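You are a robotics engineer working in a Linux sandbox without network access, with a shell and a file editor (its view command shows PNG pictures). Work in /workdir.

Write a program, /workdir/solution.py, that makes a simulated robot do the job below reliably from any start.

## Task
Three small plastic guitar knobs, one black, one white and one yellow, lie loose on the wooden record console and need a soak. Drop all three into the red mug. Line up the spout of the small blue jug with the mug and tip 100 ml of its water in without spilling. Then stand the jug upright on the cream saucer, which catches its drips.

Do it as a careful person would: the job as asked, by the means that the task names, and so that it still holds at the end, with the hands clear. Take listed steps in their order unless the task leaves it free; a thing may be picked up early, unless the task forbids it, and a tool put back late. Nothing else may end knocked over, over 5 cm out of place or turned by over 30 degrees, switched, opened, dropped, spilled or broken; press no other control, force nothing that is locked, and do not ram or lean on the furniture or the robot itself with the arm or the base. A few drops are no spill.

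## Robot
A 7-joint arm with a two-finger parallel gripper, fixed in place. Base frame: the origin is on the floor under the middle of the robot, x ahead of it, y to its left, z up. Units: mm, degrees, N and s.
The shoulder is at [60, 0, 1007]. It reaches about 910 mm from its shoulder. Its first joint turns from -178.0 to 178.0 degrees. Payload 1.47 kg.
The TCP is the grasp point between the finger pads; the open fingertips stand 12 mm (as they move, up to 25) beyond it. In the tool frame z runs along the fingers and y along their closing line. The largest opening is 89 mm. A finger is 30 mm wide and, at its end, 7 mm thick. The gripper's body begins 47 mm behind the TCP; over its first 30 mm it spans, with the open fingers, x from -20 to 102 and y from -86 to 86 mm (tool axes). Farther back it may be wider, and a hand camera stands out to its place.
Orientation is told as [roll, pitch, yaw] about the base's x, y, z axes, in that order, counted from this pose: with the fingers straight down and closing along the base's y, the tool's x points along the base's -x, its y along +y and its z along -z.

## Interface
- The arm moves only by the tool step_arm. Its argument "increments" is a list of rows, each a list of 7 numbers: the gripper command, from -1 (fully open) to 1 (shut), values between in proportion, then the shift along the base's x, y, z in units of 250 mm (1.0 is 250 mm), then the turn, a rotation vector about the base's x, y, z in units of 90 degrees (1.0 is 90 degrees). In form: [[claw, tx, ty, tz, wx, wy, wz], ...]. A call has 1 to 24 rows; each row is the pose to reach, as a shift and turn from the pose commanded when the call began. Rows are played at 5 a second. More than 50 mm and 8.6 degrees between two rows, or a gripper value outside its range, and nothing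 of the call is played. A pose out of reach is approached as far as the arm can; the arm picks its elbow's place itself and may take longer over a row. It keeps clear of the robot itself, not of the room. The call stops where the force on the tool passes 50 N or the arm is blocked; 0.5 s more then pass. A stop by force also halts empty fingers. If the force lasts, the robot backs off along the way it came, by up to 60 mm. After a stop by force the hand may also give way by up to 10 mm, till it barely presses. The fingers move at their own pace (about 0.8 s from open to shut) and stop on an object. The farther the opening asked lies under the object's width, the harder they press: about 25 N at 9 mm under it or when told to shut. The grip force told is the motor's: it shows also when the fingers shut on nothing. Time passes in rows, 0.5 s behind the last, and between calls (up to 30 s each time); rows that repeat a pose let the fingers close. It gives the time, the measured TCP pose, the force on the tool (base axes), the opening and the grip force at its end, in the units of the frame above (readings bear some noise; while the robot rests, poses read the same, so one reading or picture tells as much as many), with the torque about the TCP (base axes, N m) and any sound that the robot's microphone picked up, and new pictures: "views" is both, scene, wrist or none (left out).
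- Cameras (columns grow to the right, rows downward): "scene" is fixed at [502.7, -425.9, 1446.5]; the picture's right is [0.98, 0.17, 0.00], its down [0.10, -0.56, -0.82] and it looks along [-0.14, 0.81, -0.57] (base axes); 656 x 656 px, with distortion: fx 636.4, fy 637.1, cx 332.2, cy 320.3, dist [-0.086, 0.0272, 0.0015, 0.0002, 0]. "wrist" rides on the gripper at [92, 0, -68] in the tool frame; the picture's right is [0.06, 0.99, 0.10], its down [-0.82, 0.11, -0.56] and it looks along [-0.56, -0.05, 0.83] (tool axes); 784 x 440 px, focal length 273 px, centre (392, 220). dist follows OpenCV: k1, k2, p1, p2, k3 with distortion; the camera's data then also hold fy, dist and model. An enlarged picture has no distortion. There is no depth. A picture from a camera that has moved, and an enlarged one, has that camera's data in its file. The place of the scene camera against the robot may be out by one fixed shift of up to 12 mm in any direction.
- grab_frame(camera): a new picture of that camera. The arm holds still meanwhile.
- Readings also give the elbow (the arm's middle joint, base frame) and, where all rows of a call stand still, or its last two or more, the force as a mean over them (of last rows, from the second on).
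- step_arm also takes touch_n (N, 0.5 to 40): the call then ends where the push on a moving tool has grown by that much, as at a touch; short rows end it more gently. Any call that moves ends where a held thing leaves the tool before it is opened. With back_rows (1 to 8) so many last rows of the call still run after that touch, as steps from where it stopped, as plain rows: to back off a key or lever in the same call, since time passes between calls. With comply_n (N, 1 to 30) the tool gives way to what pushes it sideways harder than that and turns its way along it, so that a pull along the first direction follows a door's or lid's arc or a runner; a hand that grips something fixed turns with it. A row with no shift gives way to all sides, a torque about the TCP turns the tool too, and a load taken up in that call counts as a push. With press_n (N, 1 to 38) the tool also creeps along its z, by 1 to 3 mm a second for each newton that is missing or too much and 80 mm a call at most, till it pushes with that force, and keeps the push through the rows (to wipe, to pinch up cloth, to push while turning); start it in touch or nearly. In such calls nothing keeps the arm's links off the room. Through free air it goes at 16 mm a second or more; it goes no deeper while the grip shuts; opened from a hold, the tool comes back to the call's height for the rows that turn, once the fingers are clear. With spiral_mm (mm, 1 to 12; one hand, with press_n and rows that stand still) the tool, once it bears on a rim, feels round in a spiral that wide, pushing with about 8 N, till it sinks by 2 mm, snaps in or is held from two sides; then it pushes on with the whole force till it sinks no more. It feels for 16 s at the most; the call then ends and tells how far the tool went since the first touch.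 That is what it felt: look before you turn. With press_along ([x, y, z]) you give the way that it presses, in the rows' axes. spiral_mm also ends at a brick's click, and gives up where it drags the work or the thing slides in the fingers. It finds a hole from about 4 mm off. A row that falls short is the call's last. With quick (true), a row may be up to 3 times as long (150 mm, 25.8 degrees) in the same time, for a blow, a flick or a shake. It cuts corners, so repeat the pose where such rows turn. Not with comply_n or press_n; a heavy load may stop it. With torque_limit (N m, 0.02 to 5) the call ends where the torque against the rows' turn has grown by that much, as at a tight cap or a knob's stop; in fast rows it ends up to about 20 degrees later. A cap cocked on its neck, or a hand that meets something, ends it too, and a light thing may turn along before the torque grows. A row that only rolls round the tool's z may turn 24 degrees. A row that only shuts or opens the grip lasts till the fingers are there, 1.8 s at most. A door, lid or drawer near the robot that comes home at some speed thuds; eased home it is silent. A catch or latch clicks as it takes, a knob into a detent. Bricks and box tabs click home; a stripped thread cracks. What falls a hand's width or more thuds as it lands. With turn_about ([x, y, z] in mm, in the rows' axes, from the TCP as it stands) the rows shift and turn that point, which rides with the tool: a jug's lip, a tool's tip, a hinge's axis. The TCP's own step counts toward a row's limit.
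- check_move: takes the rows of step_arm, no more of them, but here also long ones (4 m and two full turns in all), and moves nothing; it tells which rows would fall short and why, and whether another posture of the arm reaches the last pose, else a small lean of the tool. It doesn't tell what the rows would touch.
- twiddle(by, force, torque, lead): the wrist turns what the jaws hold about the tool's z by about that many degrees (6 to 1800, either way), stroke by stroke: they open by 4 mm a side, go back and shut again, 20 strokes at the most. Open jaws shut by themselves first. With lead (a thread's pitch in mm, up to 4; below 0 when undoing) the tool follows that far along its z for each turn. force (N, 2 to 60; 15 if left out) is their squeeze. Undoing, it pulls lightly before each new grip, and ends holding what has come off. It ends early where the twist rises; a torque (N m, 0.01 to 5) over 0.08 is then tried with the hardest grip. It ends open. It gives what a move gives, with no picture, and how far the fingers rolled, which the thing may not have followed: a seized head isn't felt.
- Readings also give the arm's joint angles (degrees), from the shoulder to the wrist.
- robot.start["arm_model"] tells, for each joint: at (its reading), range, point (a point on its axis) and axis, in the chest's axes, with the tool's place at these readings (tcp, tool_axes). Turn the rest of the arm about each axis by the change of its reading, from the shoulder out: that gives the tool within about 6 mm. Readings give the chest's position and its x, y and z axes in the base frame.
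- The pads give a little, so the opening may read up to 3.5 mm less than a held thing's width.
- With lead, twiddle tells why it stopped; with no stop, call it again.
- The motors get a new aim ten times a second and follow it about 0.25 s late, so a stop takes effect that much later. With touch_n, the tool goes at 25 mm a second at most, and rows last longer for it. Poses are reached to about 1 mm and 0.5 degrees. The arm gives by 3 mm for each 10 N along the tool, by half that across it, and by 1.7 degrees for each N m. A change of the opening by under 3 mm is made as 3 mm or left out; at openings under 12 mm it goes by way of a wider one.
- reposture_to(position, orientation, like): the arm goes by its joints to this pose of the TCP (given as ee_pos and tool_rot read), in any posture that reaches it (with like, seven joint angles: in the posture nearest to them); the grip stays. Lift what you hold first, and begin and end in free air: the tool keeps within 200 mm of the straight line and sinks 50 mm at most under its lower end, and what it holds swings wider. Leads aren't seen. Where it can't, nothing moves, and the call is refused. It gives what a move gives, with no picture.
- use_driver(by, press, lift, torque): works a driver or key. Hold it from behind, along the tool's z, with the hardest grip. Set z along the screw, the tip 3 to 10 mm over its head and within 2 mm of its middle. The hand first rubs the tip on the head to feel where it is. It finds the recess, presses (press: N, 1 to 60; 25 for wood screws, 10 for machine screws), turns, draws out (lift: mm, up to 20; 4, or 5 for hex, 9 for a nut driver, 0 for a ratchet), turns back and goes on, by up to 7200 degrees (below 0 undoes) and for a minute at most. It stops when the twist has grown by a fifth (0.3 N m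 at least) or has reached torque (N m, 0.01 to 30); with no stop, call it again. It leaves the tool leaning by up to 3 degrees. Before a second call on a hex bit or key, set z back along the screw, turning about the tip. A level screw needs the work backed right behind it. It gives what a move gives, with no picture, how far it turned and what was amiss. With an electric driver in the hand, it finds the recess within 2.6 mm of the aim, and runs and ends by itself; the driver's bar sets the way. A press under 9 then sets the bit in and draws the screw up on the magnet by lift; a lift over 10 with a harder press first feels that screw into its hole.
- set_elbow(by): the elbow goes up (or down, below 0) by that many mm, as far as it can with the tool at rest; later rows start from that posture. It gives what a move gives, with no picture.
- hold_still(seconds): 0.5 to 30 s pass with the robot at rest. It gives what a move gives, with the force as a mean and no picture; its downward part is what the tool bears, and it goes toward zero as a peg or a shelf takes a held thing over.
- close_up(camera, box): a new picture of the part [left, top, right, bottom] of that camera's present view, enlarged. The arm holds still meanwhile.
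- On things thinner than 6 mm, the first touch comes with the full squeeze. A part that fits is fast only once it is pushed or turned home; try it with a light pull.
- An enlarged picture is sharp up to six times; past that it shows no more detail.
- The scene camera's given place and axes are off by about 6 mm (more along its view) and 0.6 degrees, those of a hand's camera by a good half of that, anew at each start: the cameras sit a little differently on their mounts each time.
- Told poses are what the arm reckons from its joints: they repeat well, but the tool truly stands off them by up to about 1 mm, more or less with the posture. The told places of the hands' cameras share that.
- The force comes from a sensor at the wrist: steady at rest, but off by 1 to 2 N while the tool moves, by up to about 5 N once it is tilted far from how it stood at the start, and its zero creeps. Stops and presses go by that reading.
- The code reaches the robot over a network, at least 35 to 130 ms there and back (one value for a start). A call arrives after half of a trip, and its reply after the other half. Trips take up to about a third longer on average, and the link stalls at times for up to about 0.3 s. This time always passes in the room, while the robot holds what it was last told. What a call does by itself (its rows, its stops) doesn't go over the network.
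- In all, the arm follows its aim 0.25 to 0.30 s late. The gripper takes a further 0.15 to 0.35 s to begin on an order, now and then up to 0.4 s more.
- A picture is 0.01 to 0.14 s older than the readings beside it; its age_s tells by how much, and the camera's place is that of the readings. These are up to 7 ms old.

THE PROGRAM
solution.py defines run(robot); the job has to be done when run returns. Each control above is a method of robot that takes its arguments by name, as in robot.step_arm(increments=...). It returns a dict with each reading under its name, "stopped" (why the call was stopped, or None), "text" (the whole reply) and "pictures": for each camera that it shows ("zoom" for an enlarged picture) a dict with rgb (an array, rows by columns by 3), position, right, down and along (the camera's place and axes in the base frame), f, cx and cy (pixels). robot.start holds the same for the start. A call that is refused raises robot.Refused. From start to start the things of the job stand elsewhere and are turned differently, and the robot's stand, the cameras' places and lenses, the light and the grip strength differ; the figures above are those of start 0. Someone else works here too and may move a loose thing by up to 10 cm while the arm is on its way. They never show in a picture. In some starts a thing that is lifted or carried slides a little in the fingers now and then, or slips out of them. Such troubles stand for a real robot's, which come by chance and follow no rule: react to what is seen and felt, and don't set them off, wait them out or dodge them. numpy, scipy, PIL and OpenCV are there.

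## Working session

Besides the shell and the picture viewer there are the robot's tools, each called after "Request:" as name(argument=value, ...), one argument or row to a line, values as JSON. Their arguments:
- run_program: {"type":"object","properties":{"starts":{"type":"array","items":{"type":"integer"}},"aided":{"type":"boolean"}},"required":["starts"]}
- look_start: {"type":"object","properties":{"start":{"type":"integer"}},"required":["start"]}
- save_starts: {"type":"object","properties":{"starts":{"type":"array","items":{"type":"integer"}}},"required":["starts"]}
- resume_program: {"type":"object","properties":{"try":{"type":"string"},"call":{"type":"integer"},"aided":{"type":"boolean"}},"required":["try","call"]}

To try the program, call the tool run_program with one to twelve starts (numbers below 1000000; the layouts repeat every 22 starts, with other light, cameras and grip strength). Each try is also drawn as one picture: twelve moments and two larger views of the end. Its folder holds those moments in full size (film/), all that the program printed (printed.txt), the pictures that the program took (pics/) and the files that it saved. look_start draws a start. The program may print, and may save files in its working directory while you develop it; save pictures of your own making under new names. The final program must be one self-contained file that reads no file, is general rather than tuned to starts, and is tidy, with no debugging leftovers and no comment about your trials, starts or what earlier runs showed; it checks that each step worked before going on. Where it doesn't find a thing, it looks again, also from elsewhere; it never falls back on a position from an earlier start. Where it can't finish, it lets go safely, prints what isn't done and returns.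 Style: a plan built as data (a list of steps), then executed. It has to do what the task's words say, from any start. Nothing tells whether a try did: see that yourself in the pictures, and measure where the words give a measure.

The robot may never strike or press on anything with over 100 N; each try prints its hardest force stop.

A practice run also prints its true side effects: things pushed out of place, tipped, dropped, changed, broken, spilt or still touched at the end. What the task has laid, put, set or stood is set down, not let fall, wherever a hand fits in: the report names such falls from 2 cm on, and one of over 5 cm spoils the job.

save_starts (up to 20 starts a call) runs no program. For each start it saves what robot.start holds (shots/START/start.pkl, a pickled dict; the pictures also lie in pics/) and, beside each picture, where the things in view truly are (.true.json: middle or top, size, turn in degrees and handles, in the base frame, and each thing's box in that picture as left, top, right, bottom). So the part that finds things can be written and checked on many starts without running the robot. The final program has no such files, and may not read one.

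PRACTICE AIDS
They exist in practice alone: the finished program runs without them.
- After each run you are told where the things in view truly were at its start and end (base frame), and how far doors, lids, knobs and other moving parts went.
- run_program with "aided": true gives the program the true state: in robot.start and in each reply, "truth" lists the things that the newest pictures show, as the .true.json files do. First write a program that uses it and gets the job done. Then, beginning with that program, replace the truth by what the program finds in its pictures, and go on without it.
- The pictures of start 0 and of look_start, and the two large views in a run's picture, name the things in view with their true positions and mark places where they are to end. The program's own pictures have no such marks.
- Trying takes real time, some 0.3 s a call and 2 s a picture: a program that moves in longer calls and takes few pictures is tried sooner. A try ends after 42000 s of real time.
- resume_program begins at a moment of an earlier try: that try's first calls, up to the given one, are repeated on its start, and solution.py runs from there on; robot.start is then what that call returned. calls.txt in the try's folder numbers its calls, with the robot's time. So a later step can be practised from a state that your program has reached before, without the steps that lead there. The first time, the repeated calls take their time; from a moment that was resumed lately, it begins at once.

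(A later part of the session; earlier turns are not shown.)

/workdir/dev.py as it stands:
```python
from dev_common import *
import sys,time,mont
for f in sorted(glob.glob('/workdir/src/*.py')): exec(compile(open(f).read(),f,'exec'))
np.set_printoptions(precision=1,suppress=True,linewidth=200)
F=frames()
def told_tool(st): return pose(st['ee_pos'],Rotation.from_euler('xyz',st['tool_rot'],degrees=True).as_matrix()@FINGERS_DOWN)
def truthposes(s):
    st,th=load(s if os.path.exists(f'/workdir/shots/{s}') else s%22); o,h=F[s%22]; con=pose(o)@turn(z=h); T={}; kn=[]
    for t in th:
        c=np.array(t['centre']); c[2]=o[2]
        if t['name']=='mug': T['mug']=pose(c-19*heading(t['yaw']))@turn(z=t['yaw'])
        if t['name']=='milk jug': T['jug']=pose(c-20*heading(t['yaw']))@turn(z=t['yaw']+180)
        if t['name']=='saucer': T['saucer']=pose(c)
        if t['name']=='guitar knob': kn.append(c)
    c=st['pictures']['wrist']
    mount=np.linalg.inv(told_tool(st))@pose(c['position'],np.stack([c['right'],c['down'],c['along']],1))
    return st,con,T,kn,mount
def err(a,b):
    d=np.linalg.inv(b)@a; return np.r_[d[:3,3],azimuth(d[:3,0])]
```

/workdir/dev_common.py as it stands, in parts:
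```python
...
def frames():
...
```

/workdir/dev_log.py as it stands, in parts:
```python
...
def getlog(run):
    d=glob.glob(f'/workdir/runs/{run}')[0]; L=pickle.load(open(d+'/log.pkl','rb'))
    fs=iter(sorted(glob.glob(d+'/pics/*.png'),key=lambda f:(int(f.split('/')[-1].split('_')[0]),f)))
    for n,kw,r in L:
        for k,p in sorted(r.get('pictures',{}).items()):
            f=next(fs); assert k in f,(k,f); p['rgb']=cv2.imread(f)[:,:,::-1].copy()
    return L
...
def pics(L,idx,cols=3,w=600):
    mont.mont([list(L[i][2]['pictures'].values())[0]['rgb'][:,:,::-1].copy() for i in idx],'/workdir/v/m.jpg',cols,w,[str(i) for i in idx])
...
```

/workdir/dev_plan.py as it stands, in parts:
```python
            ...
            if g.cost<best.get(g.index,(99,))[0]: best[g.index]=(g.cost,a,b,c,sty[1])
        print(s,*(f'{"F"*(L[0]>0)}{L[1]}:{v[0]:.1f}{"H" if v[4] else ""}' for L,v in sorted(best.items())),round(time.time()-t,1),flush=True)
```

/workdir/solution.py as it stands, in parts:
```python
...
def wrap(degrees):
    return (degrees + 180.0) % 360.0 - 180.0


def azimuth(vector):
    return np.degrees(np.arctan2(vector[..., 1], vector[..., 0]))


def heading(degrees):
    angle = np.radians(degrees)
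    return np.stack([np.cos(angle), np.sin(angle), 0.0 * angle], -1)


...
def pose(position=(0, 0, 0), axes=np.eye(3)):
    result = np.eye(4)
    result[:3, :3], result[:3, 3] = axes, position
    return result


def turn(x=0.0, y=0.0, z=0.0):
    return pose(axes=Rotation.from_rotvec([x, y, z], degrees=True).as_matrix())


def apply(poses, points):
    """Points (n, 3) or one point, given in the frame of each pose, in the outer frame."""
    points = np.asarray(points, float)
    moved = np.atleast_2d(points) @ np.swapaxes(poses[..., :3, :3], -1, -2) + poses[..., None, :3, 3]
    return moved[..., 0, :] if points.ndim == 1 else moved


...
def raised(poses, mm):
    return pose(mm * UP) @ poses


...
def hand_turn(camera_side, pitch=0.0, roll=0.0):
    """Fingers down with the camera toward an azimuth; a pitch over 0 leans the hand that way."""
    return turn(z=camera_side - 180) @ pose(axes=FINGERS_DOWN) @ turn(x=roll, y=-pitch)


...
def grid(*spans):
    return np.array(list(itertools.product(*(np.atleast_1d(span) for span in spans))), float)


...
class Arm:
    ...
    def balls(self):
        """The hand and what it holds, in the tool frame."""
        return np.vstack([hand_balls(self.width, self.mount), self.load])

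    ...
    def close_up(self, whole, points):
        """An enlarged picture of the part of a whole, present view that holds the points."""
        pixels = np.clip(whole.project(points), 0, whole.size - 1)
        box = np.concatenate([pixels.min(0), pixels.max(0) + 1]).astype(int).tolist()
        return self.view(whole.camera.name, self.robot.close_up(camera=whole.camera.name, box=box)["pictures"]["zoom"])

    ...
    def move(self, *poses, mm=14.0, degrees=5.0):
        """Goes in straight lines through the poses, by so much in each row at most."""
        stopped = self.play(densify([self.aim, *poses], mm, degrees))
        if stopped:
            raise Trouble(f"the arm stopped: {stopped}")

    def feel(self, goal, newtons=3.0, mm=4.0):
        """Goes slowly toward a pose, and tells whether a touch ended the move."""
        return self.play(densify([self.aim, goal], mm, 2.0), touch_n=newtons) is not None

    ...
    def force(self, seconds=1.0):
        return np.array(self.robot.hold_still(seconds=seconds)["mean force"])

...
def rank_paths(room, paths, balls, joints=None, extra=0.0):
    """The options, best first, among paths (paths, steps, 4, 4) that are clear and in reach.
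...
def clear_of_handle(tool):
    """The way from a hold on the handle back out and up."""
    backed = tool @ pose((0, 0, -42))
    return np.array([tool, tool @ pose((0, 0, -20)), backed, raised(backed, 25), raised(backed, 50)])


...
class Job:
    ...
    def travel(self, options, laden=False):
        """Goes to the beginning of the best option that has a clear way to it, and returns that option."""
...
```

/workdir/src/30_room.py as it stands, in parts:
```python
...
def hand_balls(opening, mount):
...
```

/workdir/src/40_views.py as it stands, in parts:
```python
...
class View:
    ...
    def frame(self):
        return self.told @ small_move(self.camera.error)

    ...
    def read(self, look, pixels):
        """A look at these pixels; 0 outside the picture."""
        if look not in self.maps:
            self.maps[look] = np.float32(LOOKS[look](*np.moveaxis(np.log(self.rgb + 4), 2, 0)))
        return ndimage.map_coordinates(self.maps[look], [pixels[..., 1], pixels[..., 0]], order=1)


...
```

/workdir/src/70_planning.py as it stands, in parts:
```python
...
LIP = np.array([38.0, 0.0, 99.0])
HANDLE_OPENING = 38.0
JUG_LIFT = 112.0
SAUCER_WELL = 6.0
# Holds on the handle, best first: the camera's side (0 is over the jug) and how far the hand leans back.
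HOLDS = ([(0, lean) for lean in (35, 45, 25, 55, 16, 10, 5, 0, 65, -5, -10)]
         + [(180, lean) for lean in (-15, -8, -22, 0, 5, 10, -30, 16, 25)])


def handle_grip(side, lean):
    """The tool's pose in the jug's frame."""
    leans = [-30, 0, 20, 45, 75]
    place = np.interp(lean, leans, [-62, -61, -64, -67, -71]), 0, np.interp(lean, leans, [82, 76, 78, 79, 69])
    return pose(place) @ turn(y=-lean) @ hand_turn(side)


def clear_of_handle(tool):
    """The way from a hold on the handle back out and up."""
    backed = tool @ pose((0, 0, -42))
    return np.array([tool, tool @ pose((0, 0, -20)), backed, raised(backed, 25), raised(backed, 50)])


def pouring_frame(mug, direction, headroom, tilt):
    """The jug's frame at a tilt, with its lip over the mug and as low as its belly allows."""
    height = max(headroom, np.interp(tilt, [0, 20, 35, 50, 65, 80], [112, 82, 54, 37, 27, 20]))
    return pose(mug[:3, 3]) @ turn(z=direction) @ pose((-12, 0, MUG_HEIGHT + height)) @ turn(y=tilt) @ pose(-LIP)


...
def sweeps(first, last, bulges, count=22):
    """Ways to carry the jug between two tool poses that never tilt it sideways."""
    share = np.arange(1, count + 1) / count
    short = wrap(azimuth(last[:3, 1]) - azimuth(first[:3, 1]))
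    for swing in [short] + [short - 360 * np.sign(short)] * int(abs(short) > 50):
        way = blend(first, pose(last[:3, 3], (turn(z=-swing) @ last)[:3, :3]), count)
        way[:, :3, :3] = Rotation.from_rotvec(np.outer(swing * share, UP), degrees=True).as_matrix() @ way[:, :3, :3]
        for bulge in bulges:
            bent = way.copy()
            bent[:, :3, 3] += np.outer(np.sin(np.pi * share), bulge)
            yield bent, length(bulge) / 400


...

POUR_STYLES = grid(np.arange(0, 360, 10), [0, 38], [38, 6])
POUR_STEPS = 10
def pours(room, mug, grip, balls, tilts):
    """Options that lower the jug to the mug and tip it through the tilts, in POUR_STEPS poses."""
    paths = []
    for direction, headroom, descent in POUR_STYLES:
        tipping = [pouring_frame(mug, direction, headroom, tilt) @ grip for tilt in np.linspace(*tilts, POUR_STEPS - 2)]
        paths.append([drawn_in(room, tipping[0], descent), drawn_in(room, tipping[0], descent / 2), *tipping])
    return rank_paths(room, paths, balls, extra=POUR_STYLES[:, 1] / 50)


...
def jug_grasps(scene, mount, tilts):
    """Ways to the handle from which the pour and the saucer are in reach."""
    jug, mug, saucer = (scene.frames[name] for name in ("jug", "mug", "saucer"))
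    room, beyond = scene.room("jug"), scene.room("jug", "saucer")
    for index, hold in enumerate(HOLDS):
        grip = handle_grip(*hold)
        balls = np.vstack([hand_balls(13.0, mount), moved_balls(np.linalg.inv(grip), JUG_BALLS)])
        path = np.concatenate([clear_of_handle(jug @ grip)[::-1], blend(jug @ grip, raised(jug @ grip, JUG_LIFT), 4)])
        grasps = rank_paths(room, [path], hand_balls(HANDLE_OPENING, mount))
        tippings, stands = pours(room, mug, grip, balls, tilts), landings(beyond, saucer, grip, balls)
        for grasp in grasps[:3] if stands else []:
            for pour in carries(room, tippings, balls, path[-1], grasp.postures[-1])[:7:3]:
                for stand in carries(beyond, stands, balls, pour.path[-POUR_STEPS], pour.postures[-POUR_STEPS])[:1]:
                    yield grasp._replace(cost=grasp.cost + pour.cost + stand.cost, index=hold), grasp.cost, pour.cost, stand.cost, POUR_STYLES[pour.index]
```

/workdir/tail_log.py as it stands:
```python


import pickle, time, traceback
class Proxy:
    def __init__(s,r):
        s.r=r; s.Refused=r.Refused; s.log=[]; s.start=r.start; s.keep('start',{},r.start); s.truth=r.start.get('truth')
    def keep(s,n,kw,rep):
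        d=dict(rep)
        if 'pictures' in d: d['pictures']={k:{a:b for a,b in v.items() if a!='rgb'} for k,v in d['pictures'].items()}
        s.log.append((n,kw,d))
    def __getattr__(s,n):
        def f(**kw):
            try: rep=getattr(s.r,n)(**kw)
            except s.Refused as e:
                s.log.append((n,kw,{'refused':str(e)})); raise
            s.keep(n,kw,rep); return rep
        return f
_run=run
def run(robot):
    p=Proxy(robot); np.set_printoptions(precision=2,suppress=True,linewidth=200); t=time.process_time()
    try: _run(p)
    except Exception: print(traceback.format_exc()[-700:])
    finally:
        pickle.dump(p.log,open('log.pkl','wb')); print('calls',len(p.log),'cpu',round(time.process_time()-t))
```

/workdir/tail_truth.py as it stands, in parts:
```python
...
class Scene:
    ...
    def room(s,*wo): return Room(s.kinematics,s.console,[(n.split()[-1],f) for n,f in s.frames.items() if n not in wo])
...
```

```bash
cd /workdir && cat > exp1.py <<'EOF'


def run(robot):
    job=Job(robot); arm=job.arm; sc=job.scene
    def jugnow():
        r=robot.grab_frame(camera='wrist'); t=[t for t in r['truth'] if t['name']=='milk jug'][0]
        c=np.array(t['centre']); c[2]=sc.z
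        sc.frames['jug']=pose(c-20*heading(t['yaw']))@turn(z=t['yaw']+180); return t['tilt']
    arm.grip(38)
    def braced(L,zb,gap):
        r=np.interp(zb,[35,45,55,65,75],[37.5,37,34.8,32,30])
        return f'b{L} {zb} {gap}',pose((-r-gap,0,zb))@turn(y=-L)@hand_turn(0)@pose((-15,0,-25))
    G=[braced(L,zb,1) for L in (0,10,22) for zb in (54,60,66,72)]+[braced(5,62,5),braced(35,66,1)]+[(f'{L}',pose((x,0,z))@turn(y=-L)@hand_turn(0)) for L,x,z in [(0,-61,76),(35,-66,79),(45,-62,74)]]
    for i,(name,grip) in enumerate(G):
        g=sc.frames['jug']@grip
        path=clear_of_handle(g)[::-1]
        if i==0: job.travel(rank_paths(sc.room('jug'),[path],arm.balls()))
        arm.move(*path[2:],mm=9); arm.grip(0); w=arm.width
        J=sc.frames['jug']; f0=arm.force(.5)@J[:3,:3]
        arm.move(raised(g,12),mm=3); robot.hold_still(seconds=2)
        t=[t for t in robot.grab_frame(camera='wrist')['truth'] if t['name']=='milk jug'][0]
        arm.move(g,mm=3); out=[]
        p=np.array([grip[0,3],0,82])
        for a in (2,4,6):
            try: arm.move(J@pose(p)@turn(y=a)@pose(-p)@grip,degrees=1)
            except Trouble: break
            f=arm.force(.5)@J[:3,:3]-f0; out.append(f'{(f[2]*(25-p[0])+f[0]*82)/1000:.2f}({f[0]:.1f},{f[2]:.1f})')
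        print(name,grip[[0,2],3].round(),w,f0.round(1),'tilt',t['tilt'],*out)
        arm.grip(38); arm.move(*path[2:][::-1]); jugnow()
EOF
cat src/*.py tail_truth.py exp1.py tail_log.py > solution.py; python3 dev_log.py 011_start29 62 99 | cut -c1-150
```

```text
62 close_ scene ([382.0, 277.0, 810.0], -83.0, 0)
63 step_a 12 85.2 [388.0, 231.8, 950.8] [-0.2, 34.8, -83.0] 12.4 27.7 [0.1, 0.6, -4.4]
64 grab_f wrist ([382.0, 278.0, 922.0], -83.0, 0)
65 close_ wrist ([382.0, 278.0, 922.0], -83.0, 0)
66 step_a 13 88.8 [396.6, 394.2, 975.3] [-0.1, 12.3, -40.1] 12.4 28.1 [0.2, -0.1, -3.8]
67 step_a 13 92.0 [413.0, 520.4, 953.7] [0.0, -2.9, -9.8] 12.4 27.7 [0.0, 0.2, -3.1]
68 hold_s 0 93.5 [412.9, 520.0, 953.5] [-0.1, -2.9, -9.9] 12.4 27.7 [0.0, 0.4, -3.4]
69 grab_f wrist ([394.0, 523.0, 902.0], -10.0, 38)
70 close_ scene ([394.0, 523.0, 902.0], -10.0, 38)
71 step_a 21 98.5 [401.8, 522.2, 958.0] [-0.3, -14.7, -9.9] 12.4 28.5 [0.2, 0.4, -3.4]
72 step_a 14 101.8 [391.0, 524.1, 963.6] [-0.2, -23.2, -10.0] 12.4 28.2 [0.2, 0.3, -3.3]
73 step_a 14 105.2 [380.4, 525.7, 967.8] [0.1, -30.8, -10.1] 12.4 27.4 [-0.1, 0.2, -2.8]
74 grab_f wrist ([388.0, 524.0, 914.0], -10.0, 66)
75 close_ scene ([388.0, 525.0, 914.0], -10.0, 66)
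76 step_a 11 108.1 [369.9, 528.1, 971.2] [0.0, -37.1, -9.8] 12.4 27.9 [0.1, 0.2, -2.6]
77 hold_s 0 111.7 [370.2, 527.9, 971.3] [0.0, -37.1, -9.9] 12.4 27.9 [0.4, 0.3, -2.4]
78 grab_f wrist ([383.0, 526.0, 918.0], -10.0, 72)
79 close_ wrist ([383.0, 526.0, 918.0], -10.0, 72)
80 step_a 18 116.2 [412.9, 520.1, 953.9] [0.0, -3.3, -9.9] 12.4 27.7 [0.0, 0.2, -2.8]
81 hold_s 0 117.7 [412.9, 520.0, 953.6] [0.0, -3.3, -9.9] 12.4 28.1 [0.0, 0.1, -2.6]
82 grab_f wrist ([395.0, 523.0, 903.0], -10.0, 39)
83 close_ wrist ([395.0, 523.0, 903.0], -10.0, 39)
84 step_a 4 119.3 [403.2, 505.6, 991.3] [0.0, -2.9, -9.9] 12.4 27.8 [-0.1, 0.2, -2.7]
85 step_a 13 122.5 [486.8, 438.1, 927.7] [0.1, 19.3, -27.6] 12.4 28.2 [0.0, 0.3, -3.0]
86 step_a 12 125.5 [558.4, 403.2, 862.7] [-0.1, 34.9, -40.1] 12.4 28.1 [-0.3, 0.5, -3.3]
87 grab_f wrist ([523.0, 433.0, 834.0], -40.0, 0)
88 close_ scene ([523.0, 433.0, 834.0], -40.0, 0)
89 grab_f wrist ([523.0, 433.0, 834.0], -40.0, 0)
90 close_ wrist ([522.0, 433.0, 834.0], -40.0, 0)
91 step_a 8 127.8 [558.4, 402.8, 845.2] [-0.1, 35.1, -40.1] 12.4 27.7 [-0.1, 0.4, -2.1] stopped in row 8: the force on the tool changed by as much as 
92 step_a 2 129.4 [558.4, 402.8, 845.1] [-0.1, 35.1, -40.1] 38.0 0.1 [-0.3, 0.4, -0.3]
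93 step_a 13 132.6 [577.1, 387.5, 928.7] [-0.2, 35.1, -40.1] 38.0 0.0 [-0.2, 0.6, -0.8]
94 grab_f wrist ([523.0, 432.0, 817.0], -40.0, 0)
95 close_ scene ([523.0, 432.0, 817.0], -40.0, 0)
96 repost 0 135.1 [313.1, 489.2, 916.1] [11.0, 36.6, -63.2] 38.0 0.0 [0.0, 1.0, -0.7]
97 grab_f wrist ([523.0, 432.0, 817.0], -40.0, 0)
98 close_ wrist ([523.0, 432.0, 817.0], -40.0, 0)
```

View /workdir/v/m.jpg

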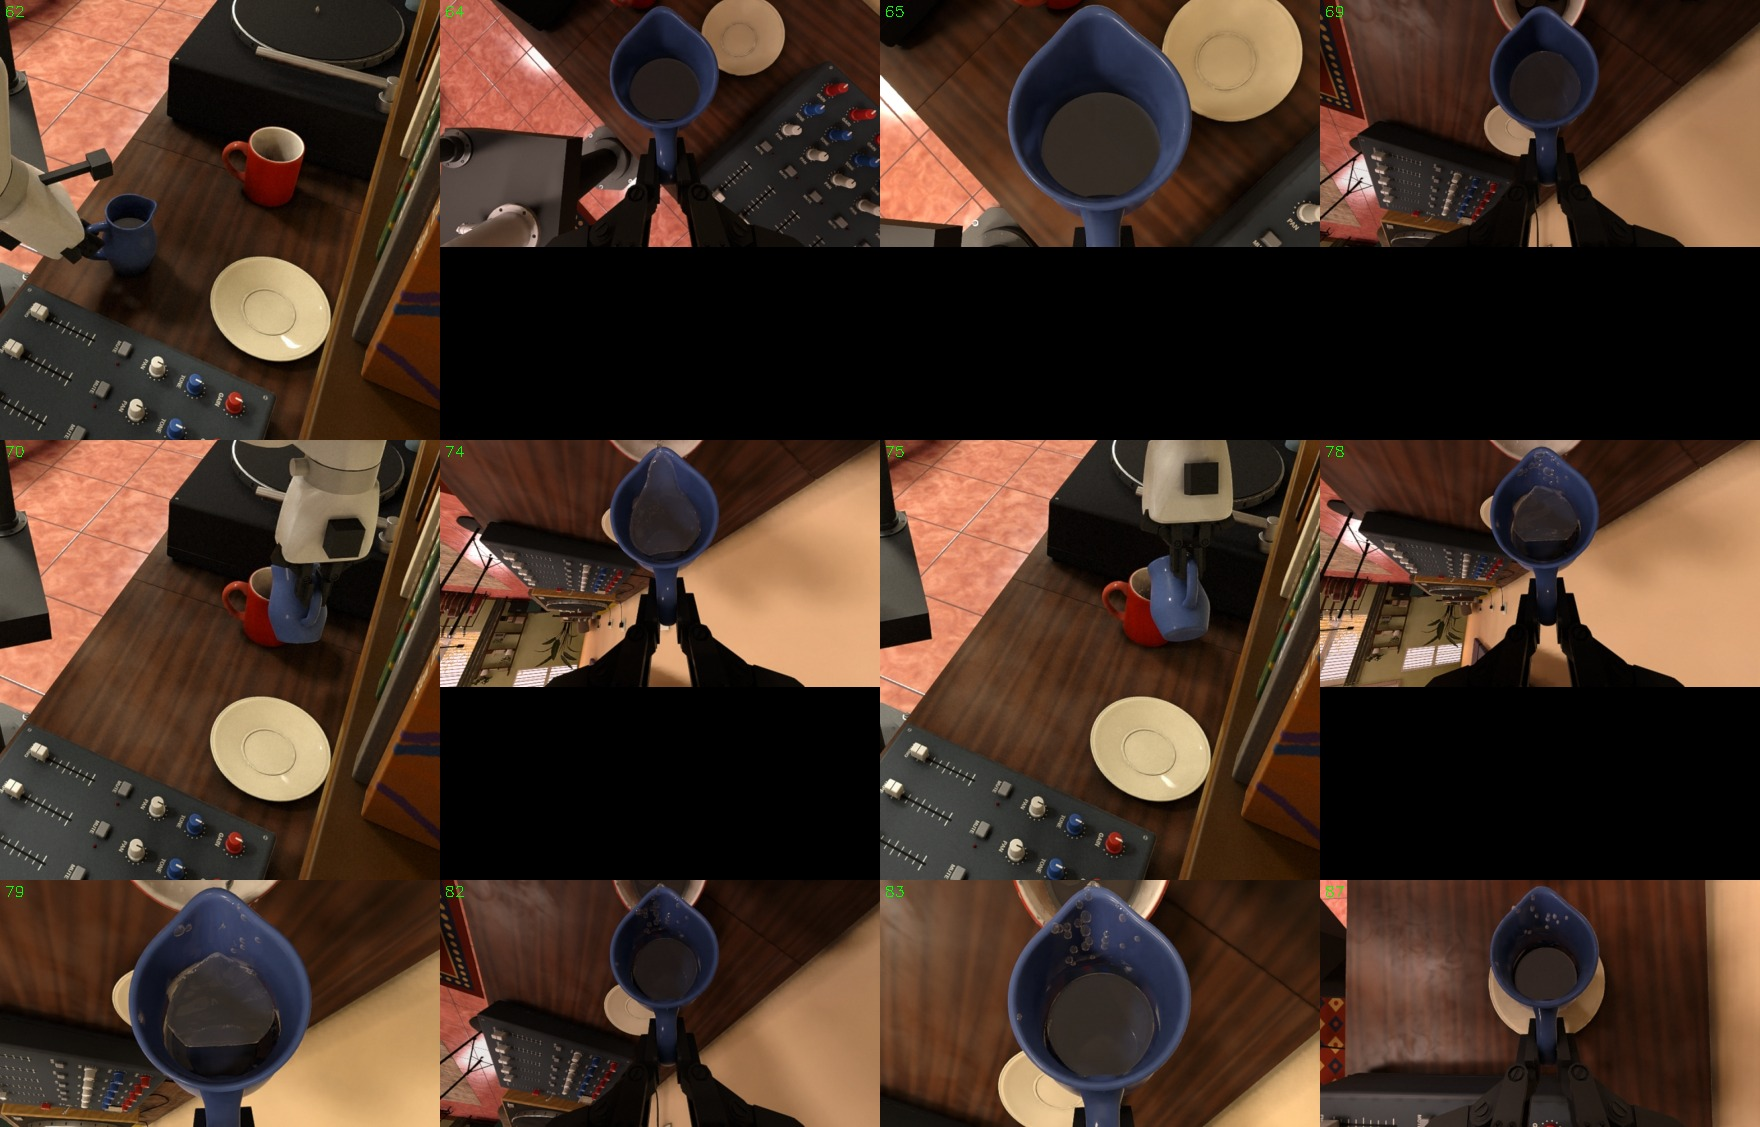

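Request:
run_program(
  starts=[3],
  aided=true,
)

```text
start 3: the program ran to its end; ended at 262 s after 186 calls; force stops 0; side effects: milk jug is still touched; picture: runs/014_start3/film.png
truly, at the start (base frame, mm): guitar knob middle [434.0, 312.0, 759.0], turned -163.0 degrees; mug middle [569.0, 519.0, 800.0], turned -130.0 degrees; guitar knob middle [506.0, 314.0, 759.0], turned -162.0 degrees; guitar knob middle [327.0, 392.0, 759.0], turned 120.0 degrees; milk jug middle [319.0, 281.0, 802.0], turned -65.0 degrees; saucer middle [668.0, 356.0, 762.0], turned -134.0 degrees; mixer phono fader middle [512.0, 63.0, 815.0], slid to 0.0 (shut 0.0, open 70.0); mixer tape fader middle [544.0, 22.0, 815.0], slid to 0.0 (shut 0.0, open 70.0); mixer synth fader middle [576.0, -18.0, 815.0], slid to 0.0 (shut 0.0, open 70.0); mixer drums fader middle [609.0, -59.0, 815.0], slid to 0.0 (shut 0.0, open 70.0); mixer phono mute button middle [595.0, 135.0, 811.0], slid to -0.0 (shut 0.0, open 3.0); mixer tape mute button middle [628.0, 94.0, 811.0], slid to -0.0 (shut 0.0, open 3.0); mixer mic fader middle [641.0, -100.0, 815.0], slid to 0.0 (shut 0.0, open 70.0); mixer synth mute button middle [660.0, 54.0, 811.0], slid to -0.0 (shut 0.0, open 3.0); mixer phono pan knob middle [632.0, 157.0, 817.0], turned to 135.0 degrees (shut 0.0, open 270.0); mixer tape pan knob middle [664.0, 116.0, 817.0], turned to 135.0 degrees (shut 0.0, open 270.0)
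truly, at the end (base frame, mm): guitar knob middle [434.0, 312.0, 759.0], turned -163.0 degrees; mug middle [569.0, 519.0, 800.0], turned -130.0 degrees; guitar knob middle [506.0, 314.0, 759.0], turned -162.0 degrees; guitar knob middle [327.0, 392.0, 759.0], turned 120.0 degrees; milk jug middle [319.0, 264.0, 811.0], turned -62.0 degrees; saucer middle [668.0, 356.0, 762.0], turned -134.0 degrees; mixer phono mute button middle [595.0, 135.0, 811.0], slid to -0.0 (shut 0.0, open 3.0); record washer felt lips middle [340.0, 538.0, 915.0], slid to -0.0 (shut 0.0, open 4.0); mixer phono pan knob middle [632.0, 157.0, 817.0], turned to 135.0 degrees (shut 0.0, open 270.0); record sleeve middle [443.0, 314.0, 567.0], turned -52.0 degrees; record sleeve middle [439.0, 326.0, 567.0], turned -52.0 degrees; record sleeve middle [413.0, 354.0, 567.0], turned -52.0 degrees; record sleeve middle [402.0, 369.0, 567.0], turned -52.0 degrees; mixer tape mute button middle [628.0, 94.0, 811.0], slid to -0.0 (shut 0.0, open 3.0); mixer phono tone knob middle [666.0, 185.0, 817.0], turned to 135.0 degrees (shut 0.0, open 270.0); record washer suction arm middle [384.0, 574.0, 922.0], turned to 0.0 degrees (shut 0.0, open 50.0)
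truly, parts that move: mixer phono fader slides from 0 (shut) to 70 (open) mm: 0 at the start, 0 to 0 on the way, 0 at the end; mixer tape fader slides from 0 (shut) to 70 (open) mm: 0 at the start, 0 to 0 on the way, 0 at the end; mixer synth fader slides from 0 (shut) to 70 (open) mm: 0 at the start, 0 to 0 on the way, 0 at the end; mixer drums fader slides from 0 (shut) to 70 (open) mm: 0 at the start, 0 to 0 on the way, 0 at the end; mixer phono mute button slides from 0 (shut) to 3 (open) mm: -0 at the start, -0 to -0 on the way, -0 at the end; mixer tape mute button slides from 0 (shut) to 3 (open) mm: -0 at the start, -0 to -0 on the way, -0 at the end; mixer mic fader slides from 0 (shut) to 70 (open) mm: 0 at the start, 0 to 0 on the way, 0 at the end; mixer synth mute button slides from 0 (shut) to 3 (open) mm: -0 at the start, -0 to -0 on the way, -0 at the end
b0 54 1 [-51.  79.] 16.0 [-0.7 -0.4 -0.2] tilt 2 0.03(-1.8,2.3) 0.14(-1.1,3.0) 0.31(-1.6,5.8)
b0 60 1 [-49.  85.] 17.2 [-0.9  0.2  0. ] tilt 1 -0.02(1.2,-1.6) -0.00(-0.3,0.3) -0.01(-0.4,0.3)
b0 66 1 [-48.  91.] 17.6 [-0.1  0.   0.1] tilt 1 -0.11(-0.6,-0.8) -0.12(-1.0,-0.6) 0.19(-0.4,3.0)
b0 72 1 [-47.  97.] 18.1 [-0.5 -0.3  0. ] tilt 8 -0.10(-1.5,0.3) 0.02(0.2,0.0) 0.21(-0.1,3.0)
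b10 54 1 [-55.  76.] 13.2 [-0.5 -0.5 -0.1] tilt 0 -0.12(0.3,-1.8) 0.34(2.2,2.0) 0.18(-1.7,4.0)
b10 60 1 [-54.  82.] 14.8 [-0.3  0.2 -0.2] tilt 0 -0.21(0.3,-3.0) 0.00(-1.6,1.8) -0.06(-0.0,-0.7)
b10 66 1 [-52.  88.] 16.0 [-0.6  0.5 -0.1] tilt 3 -0.09(-1.3,0.2) -0.04(-0.4,-0.1) 0.07(-1.7,2.7)
b10 72 1 [-51.  94.] 17.2 [-0.6 -0.1 -0.4] tilt 5 0.02(-2.4,2.8) 0.20(-0.6,3.3) 0.22(-0.8,3.9)
b22 54 1 [-59.  72.] 12.5 [-0.7  0.2 -0.3] tilt 10 -0.12(0.3,-1.8) -0.04(-0.2,-0.3) 0.13(1.1,0.4)
b22 60 1 [-58.  78.] 12.0 [-1.1  1.2 -0.3] tilt 0 0.14(1.7,-0.0) 0.38(2.0,2.7) 0.38(1.9,2.7)
b22 66 1 [-56.  84.] 13.6 [-1.7 -0.6  0.2] tilt 0 -0.16(1.5,-3.4) -0.04(0.4,-1.0) -0.02(0.1,-0.4)
Traceback (most recent call last):
  File "solution.py", line 924, in run
    try: _run(p)
         ~~~~^^^
  File "solution.py", line 896, in run
    arm.move(g,mm=3); out=[]
    ~~~~~~~~^^^^^^^^
  File "solution.py", line 494, in move
    stopped = self.play(densify([self.aim, *poses], mm, degrees))
  File "solution.py", line 488, in play
    raise Trouble("the arm fell short of its aim")
<run_path>.Trouble: the arm fell short of its aim

calls 187 cpu 1
```

```bash
cd /workdir && cat > exp1.py <<'EOF'


def run(robot):
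    job=Job(robot); arm=job.arm; sc=job.scene
    def tr(cam='wrist'):
        r=robot.grab_frame(camera='wrist') if cam=='wrist' else (arm.close_up(arm.first_views['scene'],apply(sc.frames['jug'],grid([-90,60],[-60,60],[0,170]))),robot.log[-1][2])[1]
        return [t for t in r['truth'] if t['name']=='milk jug'][0]
    def jugnow():
        t=tr(); c=np.array(t['centre']); c[2]=sc.z
        sc.frames['jug']=pose(c-20*heading(t['yaw']))@turn(z=t['yaw']+180); return t['tilt']
    arm.grip(78)
    for i,(L,x,y,z,yaw) in enumerate([(0,-50,0,82,0),(0,-50,0,89,0),(8,-50,0,82,0),(8,-47,4,87,5),(16,-50,0,82,0),(16,-53,-4,86,5),(24,-50,0,82,0),(32,-50,0,82,0),(-10,-50,0,84,0)]):
        grip=pose((x,y,z))@turn(z=yaw)@turn(y=-L)@hand_turn(-90)
        J=sc.frames['jug']; g=J@grip
        path=clear_of_handle(g)[::-1]
        if i==0: job.travel(rank_paths(sc.room('jug'),[path],arm.balls()))
        arm.move(*path[1:],mm=9); arm.grip(0); w=arm.width
        def rel(t): return (apply(grip@np.linalg.inv(arm.tool),t['centre'])-(-20,0,50)).round(),round(wrap(t['yaw']+180-azimuth(J[:3,0]))),t['tilt']
        a=rel(tr()); f=arm.force(.5)@J[:3,:3]
        arm.move(raised(g,25),mm=5); robot.hold_still(seconds=3)
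        b=rel(tr('scene')); w2=arm.width
        arm.feel(raised(g,-5))
        print(L,x,y,z,w,w2,f.round(1),*a,'|',*b)
        arm.grip(78); arm.move(*path[1:][::-1]); jugnow()
EOF
cat src/*.py tail_truth.py exp1.py tail_log.py > solution.py
```

```text
(no output)
```

Request:
run_program(
  starts=[3],
  aided=true,
)

```text
start 3: the program ran to its end; ended at 171 s after 103 calls; force stops 0; side effects: none; picture: runs/015_start3/film.png
truly, at the start (base frame, mm): guitar knob middle [434.0, 312.0, 759.0], turned -163.0 degrees; mug middle [569.0, 519.0, 800.0], turned -130.0 degrees; guitar knob middle [506.0, 314.0, 759.0], turned -162.0 degrees; guitar knob middle [327.0, 392.0, 759.0], turned 120.0 degrees; milk jug middle [319.0, 281.0, 802.0], turned -65.0 degrees; saucer middle [668.0, 356.0, 762.0], turned -134.0 degrees; mixer phono fader middle [512.0, 63.0, 815.0], slid to 0.0 (shut 0.0, open 70.0); mixer tape fader middle [544.0, 22.0, 815.0], slid to 0.0 (shut 0.0, open 70.0); mixer synth fader middle [576.0, -18.0, 815.0], slid to 0.0 (shut 0.0, open 70.0); mixer drums fader middle [609.0, -59.0, 815.0], slid to 0.0 (shut 0.0, open 70.0); mixer phono mute button middle [595.0, 135.0, 811.0], slid to -0.0 (shut 0.0, open 3.0); mixer tape mute button middle [628.0, 94.0, 811.0], slid to -0.0 (shut 0.0, open 3.0); mixer mic fader middle [641.0, -100.0, 815.0], slid to 0.0 (shut 0.0, open 70.0); mixer synth mute button middle [660.0, 54.0, 811.0], slid to -0.0 (shut 0.0, open 3.0); mixer phono pan knob middle [632.0, 157.0, 817.0], turned to 135.0 degrees (shut 0.0, open 270.0); mixer tape pan knob middle [664.0, 116.0, 817.0], turned to 135.0 degrees (shut 0.0, open 270.0)
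truly, at the end (base frame, mm): guitar knob middle [434.0, 312.0, 759.0], turned -163.0 degrees; mug middle [569.0, 519.0, 800.0], turned -130.0 degrees; guitar knob middle [506.0, 314.0, 759.0], turned -162.0 degrees; guitar knob middle [327.0, 392.0, 759.0], turned 120.0 degrees; milk jug middle [300.0, 296.0, 802.0], turned -54.0 degrees; saucer middle [668.0, 356.0, 762.0], turned -134.0 degrees; record washer felt lips middle [340.0, 538.0, 915.0], slid to -0.0 (shut 0.0, open 4.0); record washer suction arm middle [384.0, 574.0, 922.0], turned to 0.0 degrees (shut 0.0, open 50.0); mixer phono fader middle [512.0, 63.0, 815.0], slid to 0.0 (shut 0.0, open 70.0); mixer phono mute button middle [595.0, 135.0, 811.0], slid to -0.0 (shut 0.0, open 3.0); mixer phono pan knob middle [632.0, 157.0, 817.0], turned to 135.0 degrees (shut 0.0, open 270.0); mixer tape fader middle [544.0, 22.0, 815.0], slid to 0.0 (shut 0.0, open 70.0); record sleeve middle [413.0, 354.0, 567.0], turned -52.0 degrees; record sleeve middle [402.0, 369.0, 567.0], turned -52.0 degrees; record sleeve middle [423.0, 346.0, 567.0], turned -52.0 degrees; record sleeve middle [439.0, 326.0, 567.0], turned -52.0 degrees
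truly, parts that move: mixer phono fader slides from 0 (shut) to 70 (open) mm: 0 at the start, 0 to 0 on the way, 0 at the end; mixer tape fader slides from 0 (shut) to 70 (open) mm: 0 at the start, 0 to 0 on the way, 0 at the end; mixer synth fader slides from 0 (shut) to 70 (open) mm: 0 at the start, 0 to 0 on the way, 0 at the end; mixer drums fader slides from 0 (shut) to 70 (open) mm: 0 at the start, 0 to 0 on the way, 0 at the end; mixer phono mute button slides from 0 (shut) to 3 (open) mm: -0 at the start, -0 to -0 on the way, -0 at the end; mixer tape mute button slides from 0 (shut) to 3 (open) mm: -0 at the start, -0 to -0 on the way, -0 at the end; mixer mic fader slides from 0 (shut) to 70 (open) mm: 0 at the start, 0 to 0 on the way, 0 at the end; mixer synth mute button slides from 0 (shut) to 3 (open) mm: -0 at the start, -0 to -0 on the way, -0 at the end
0 -50 0 82 54.5 54.5 [ 0.   0.4 -0. ] [ 0. -0. -0.] 0 0 | [ 0.  1. -0.] 0 0
0 -50 0 89 54.0 54.0 [-0.1 -0.5 -0. ] [-0.  0. -0.] 0 0 | [-0. -0.  0.] 0 0
8 -50 0 82 56.4 56.4 [ 0.1 -0.   0.2] [2. 0. 0.] 0 0 | [ 1.  0. -0.] 0 0
8 -47 4 87 55.6 55.6 [-0.8  0.   2.3] [6. 5. 0.] 8 2 | [ 6.  6. -0.] 8 2
16 -50 0 82 60.8 60.8 [-1.4  0.5 -0.2] [2. 0. 1.] 0 1 | [2. 1. 1.] 0 1
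16 -53 -4 86 60.1 60.1 [-0.2  0.4  0.1] [ 1.  0. -0.] 0 1 | [ 1.  1. -0.] 0 1
24 -50 0 82 64.0 64.0 [-1.   0.9 -0.3] [2. 1. 1.] 0 0 | [2. 0. 1.] 0 1
32 -50 0 82 66.8 66.8 [-0.5  0.4 -0.5] [ 3. -0.  2.] 0 0 | [ 3.  1. -0.] 0 0
-10 -50 0 84 51.2 51.2 [ 0.5 -0.3 -0.2] [-1.  1. -0.] 0 1 | [-1. -1.  0.] 0 1
calls 104 cpu 1
```

```bash
cd /workdir && cat > t.py <<'EOF'
from dev_log import *
L=getlog('015_start3'); idx=[i for i in range(1,len(L)) if L[i][2].get('pictures')]
pics(L,[idx[i] for i in (0,12,21,2,14,23,1,13,22)],3,560)
EOF
python3 t.py
```

```text
(no output)
```

View /workdir/v/m.jpg

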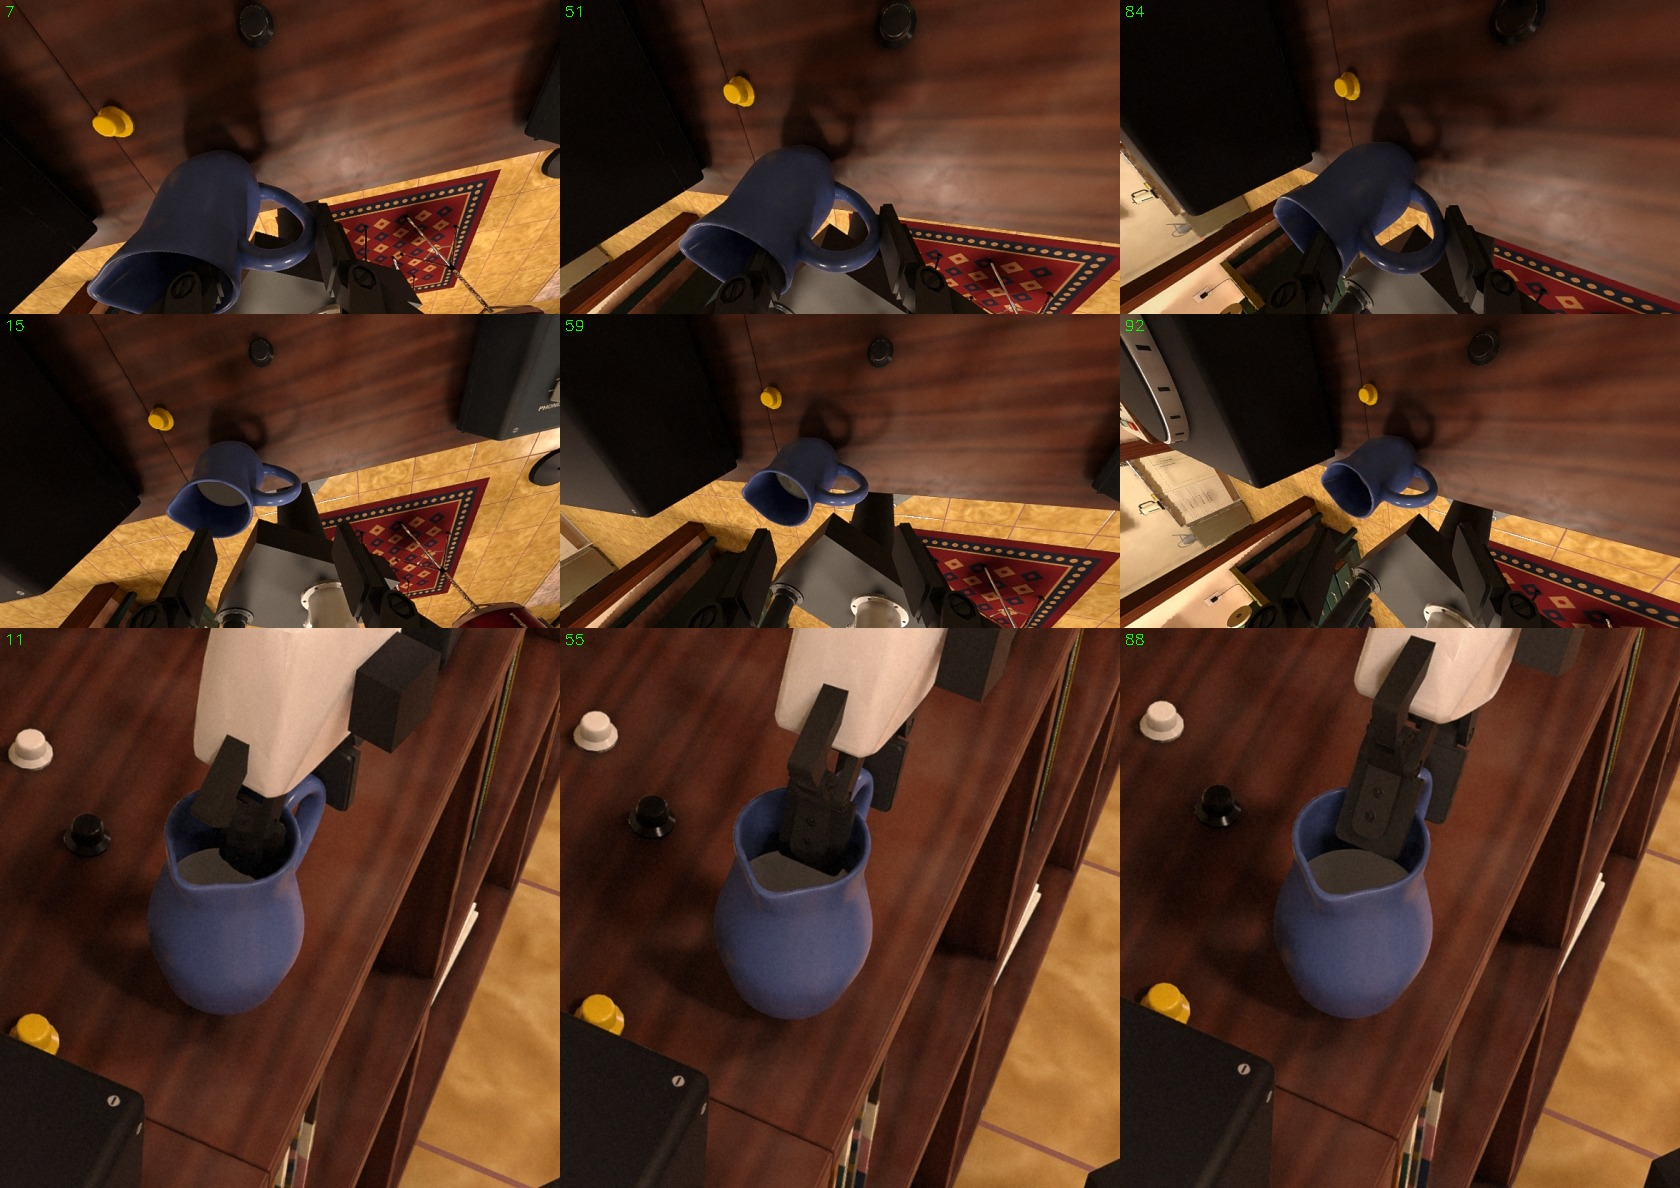

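```bash
cd /workdir && python3 - <<'EOF'
p='/workdir/src/70_planning.py'; s=open(p).read()
a=s.index("HANDLE_OPENING = 38.0"); b=s.index("def clear_of_handle")
s=s[:a]+'''JUG_LIFT = 112.0
SAUCER_WELL = 6.0
# One finger goes behind the handle and the other inside the jug's back wall, so the jug can't swing between them.
# A hold is how far the hand leans back from the jug, and the side that its camera is on.
HOLDS = grid([14, 22, 6, 30, 0, -8], [-90, 90])


def handle_grip(lean, side):
    """The tool's pose in the jug's frame."""
    return pose((-50 - 0.09 * lean, 0, 85.5 - 0.11 * lean)) @ turn(y=-lean) @ hand_turn(side)


def handle_width(lean):
    return 54.3 + 0.39 * lean


'''+s[b:]
s=s.replace("def pouring_frame(mug, direction, headroom, tilt):","def pouring_frame(mug, direction, tilt):")
s=s.replace("max(headroom, np.interp(tilt, [0, 20, 35, 50, 65, 80], [112, 82, 54, 37, 27, 20]))","np.interp(tilt, [0, 20, 35, 50, 65, 80], [112, 82, 54, 37, 27, 20])")
s=s.replace("short = wrap(azimuth(last[:3, 1]) - azimuth(first[:3, 1]))","short = wrap(azimuth(last[:3, 0]) - azimuth(first[:3, 0]))")
s=s.replace("grid(np.arange(0, 360, 10), [0, 38], [38, 6])","grid(np.arange(0, 360, 10), [38, 6])").replace("for direction, headroom, descent in","for direction, descent in").replace("direction, headroom, tilt) @ grip","direction, tilt) @ grip").replace(", extra=POUR_STYLES[:, 1] / 50","")
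s=s.replace("hand_balls(13.0, mount)","hand_balls(handle_width(hold[0]), mount)").replace("hand_balls(HANDLE_OPENING, mount)","hand_balls(handle_width(hold[0]) + 20, mount)").replace("index=hold)","index=index)")
open(p,'w').write(s)
p='/workdir/dev_plan.py'; s=open(p).read()
a=s.index("        print(s,*(f'{")
s=s[:a]+"        print(s,*(f'{HOLDS[L][0]:.0f}{\"ab\"[L%2]}:{v[0]:.1f}' for L,v in sorted(best.items())),round(time.time()-t,1),flush=True)\n"
s=s.replace("(38,77)","(38,86)")
open(p,'w').write(s)
EOF
(python3 dev_plan.py j 0 1 2 3 4 5 6 7 8 9 10 > /tmp/a.txt &  python3 dev_plan.py j 11 12 13 14 15 16 17 18 19 20 21 > /tmp/b.txt; wait; cat /tmp/a.txt /tmp/b.txt)
```

```text
0 14a:2.9 14b:2.7 22a:2.8 22b:2.7 6a:4.1 6b:3.0 30a:2.9 30b:2.8 4.5
1 14a:2.7 14b:5.4 22a:3.0 22b:3.0 30a:4.1 2.4
2 14a:3.0 14b:3.6 22a:3.2 22b:3.5 6a:3.9 6b:4.0 30a:4.0 0b:4.4 3.9
3 0b:4.8 -8b:3.6 1.9
4 14a:2.8 14b:2.8 22a:3.1 22b:3.8 6a:2.6 6b:3.1 30a:3.5 30b:4.9 0a:2.6 0b:3.2 -8a:2.7 -8b:3.1 6.2
5 14a:2.9 14b:3.5 22a:2.8 22b:3.3 30a:3.6 30b:4.0 2.9
6 14a:2.6 14b:2.8 22a:2.6 22b:2.8 6a:2.7 6b:2.8 30a:2.6 30b:2.8 0a:2.8 0b:2.9 -8a:3.1 -8b:3.0 7.0
7 14a:2.6 14b:5.7 22a:2.5 22b:6.5 6a:3.3 30a:2.5 30b:5.0 3.4
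8 14a:2.5 14b:2.8 22a:2.5 22b:3.5 6a:2.6 6b:3.0 30a:2.5 0a:3.0 0b:3.0 4.3
9 6a:3.4 0a:3.9 -8a:5.0 1.7
10 14a:2.8 14b:3.5 22a:2.9 22b:3.3 30a:3.0 30b:4.2 4.0
11 0.6
12 14a:3.3 22a:3.0 22b:4.0 6a:3.3 30a:3.4 1.9
13 14b:3.1 22a:3.4 22b:4.9 6b:3.6 30a:4.2 30b:5.7 0a:3.9 0b:4.3 -8a:4.5 -8b:4.3 3.2
14 14a:5.5 6a:3.5 1.9
15 14a:3.3 14b:2.6 22a:4.1 22b:2.6 6a:3.2 6b:2.8 30a:3.2 30b:2.9 0a:3.2 0b:2.8 4.5
16 14a:3.2 14b:4.3 22a:6.2 6a:3.0 6b:3.8 0a:3.3 0b:4.5 -8a:3.2 -8b:4.5 2.8
17 14a:2.5 14b:2.9 22a:2.5 22b:2.9 6a:2.6 6b:3.2 30a:2.5 30b:2.9 0a:3.2 0b:3.2 5.6
18 14a:2.6 14b:3.1 22a:3.0 22b:3.2 6a:2.7 6b:3.9 30a:3.4 0b:3.9 -8b:3.7 4.0
19 14a:2.6 14b:2.9 22a:2.5 22b:2.8 6a:2.6 6b:3.0 30a:2.7 30b:3.0 0a:2.7 0b:3.1 -8a:4.0 -8b:4.7 7.1
20 14a:4.7 6a:4.7 6b:5.9 1.5
21 14a:2.8 14b:3.8 22a:2.7 22b:2.9 6b:5.4 30a:2.7 30b:3.1 3.2
```

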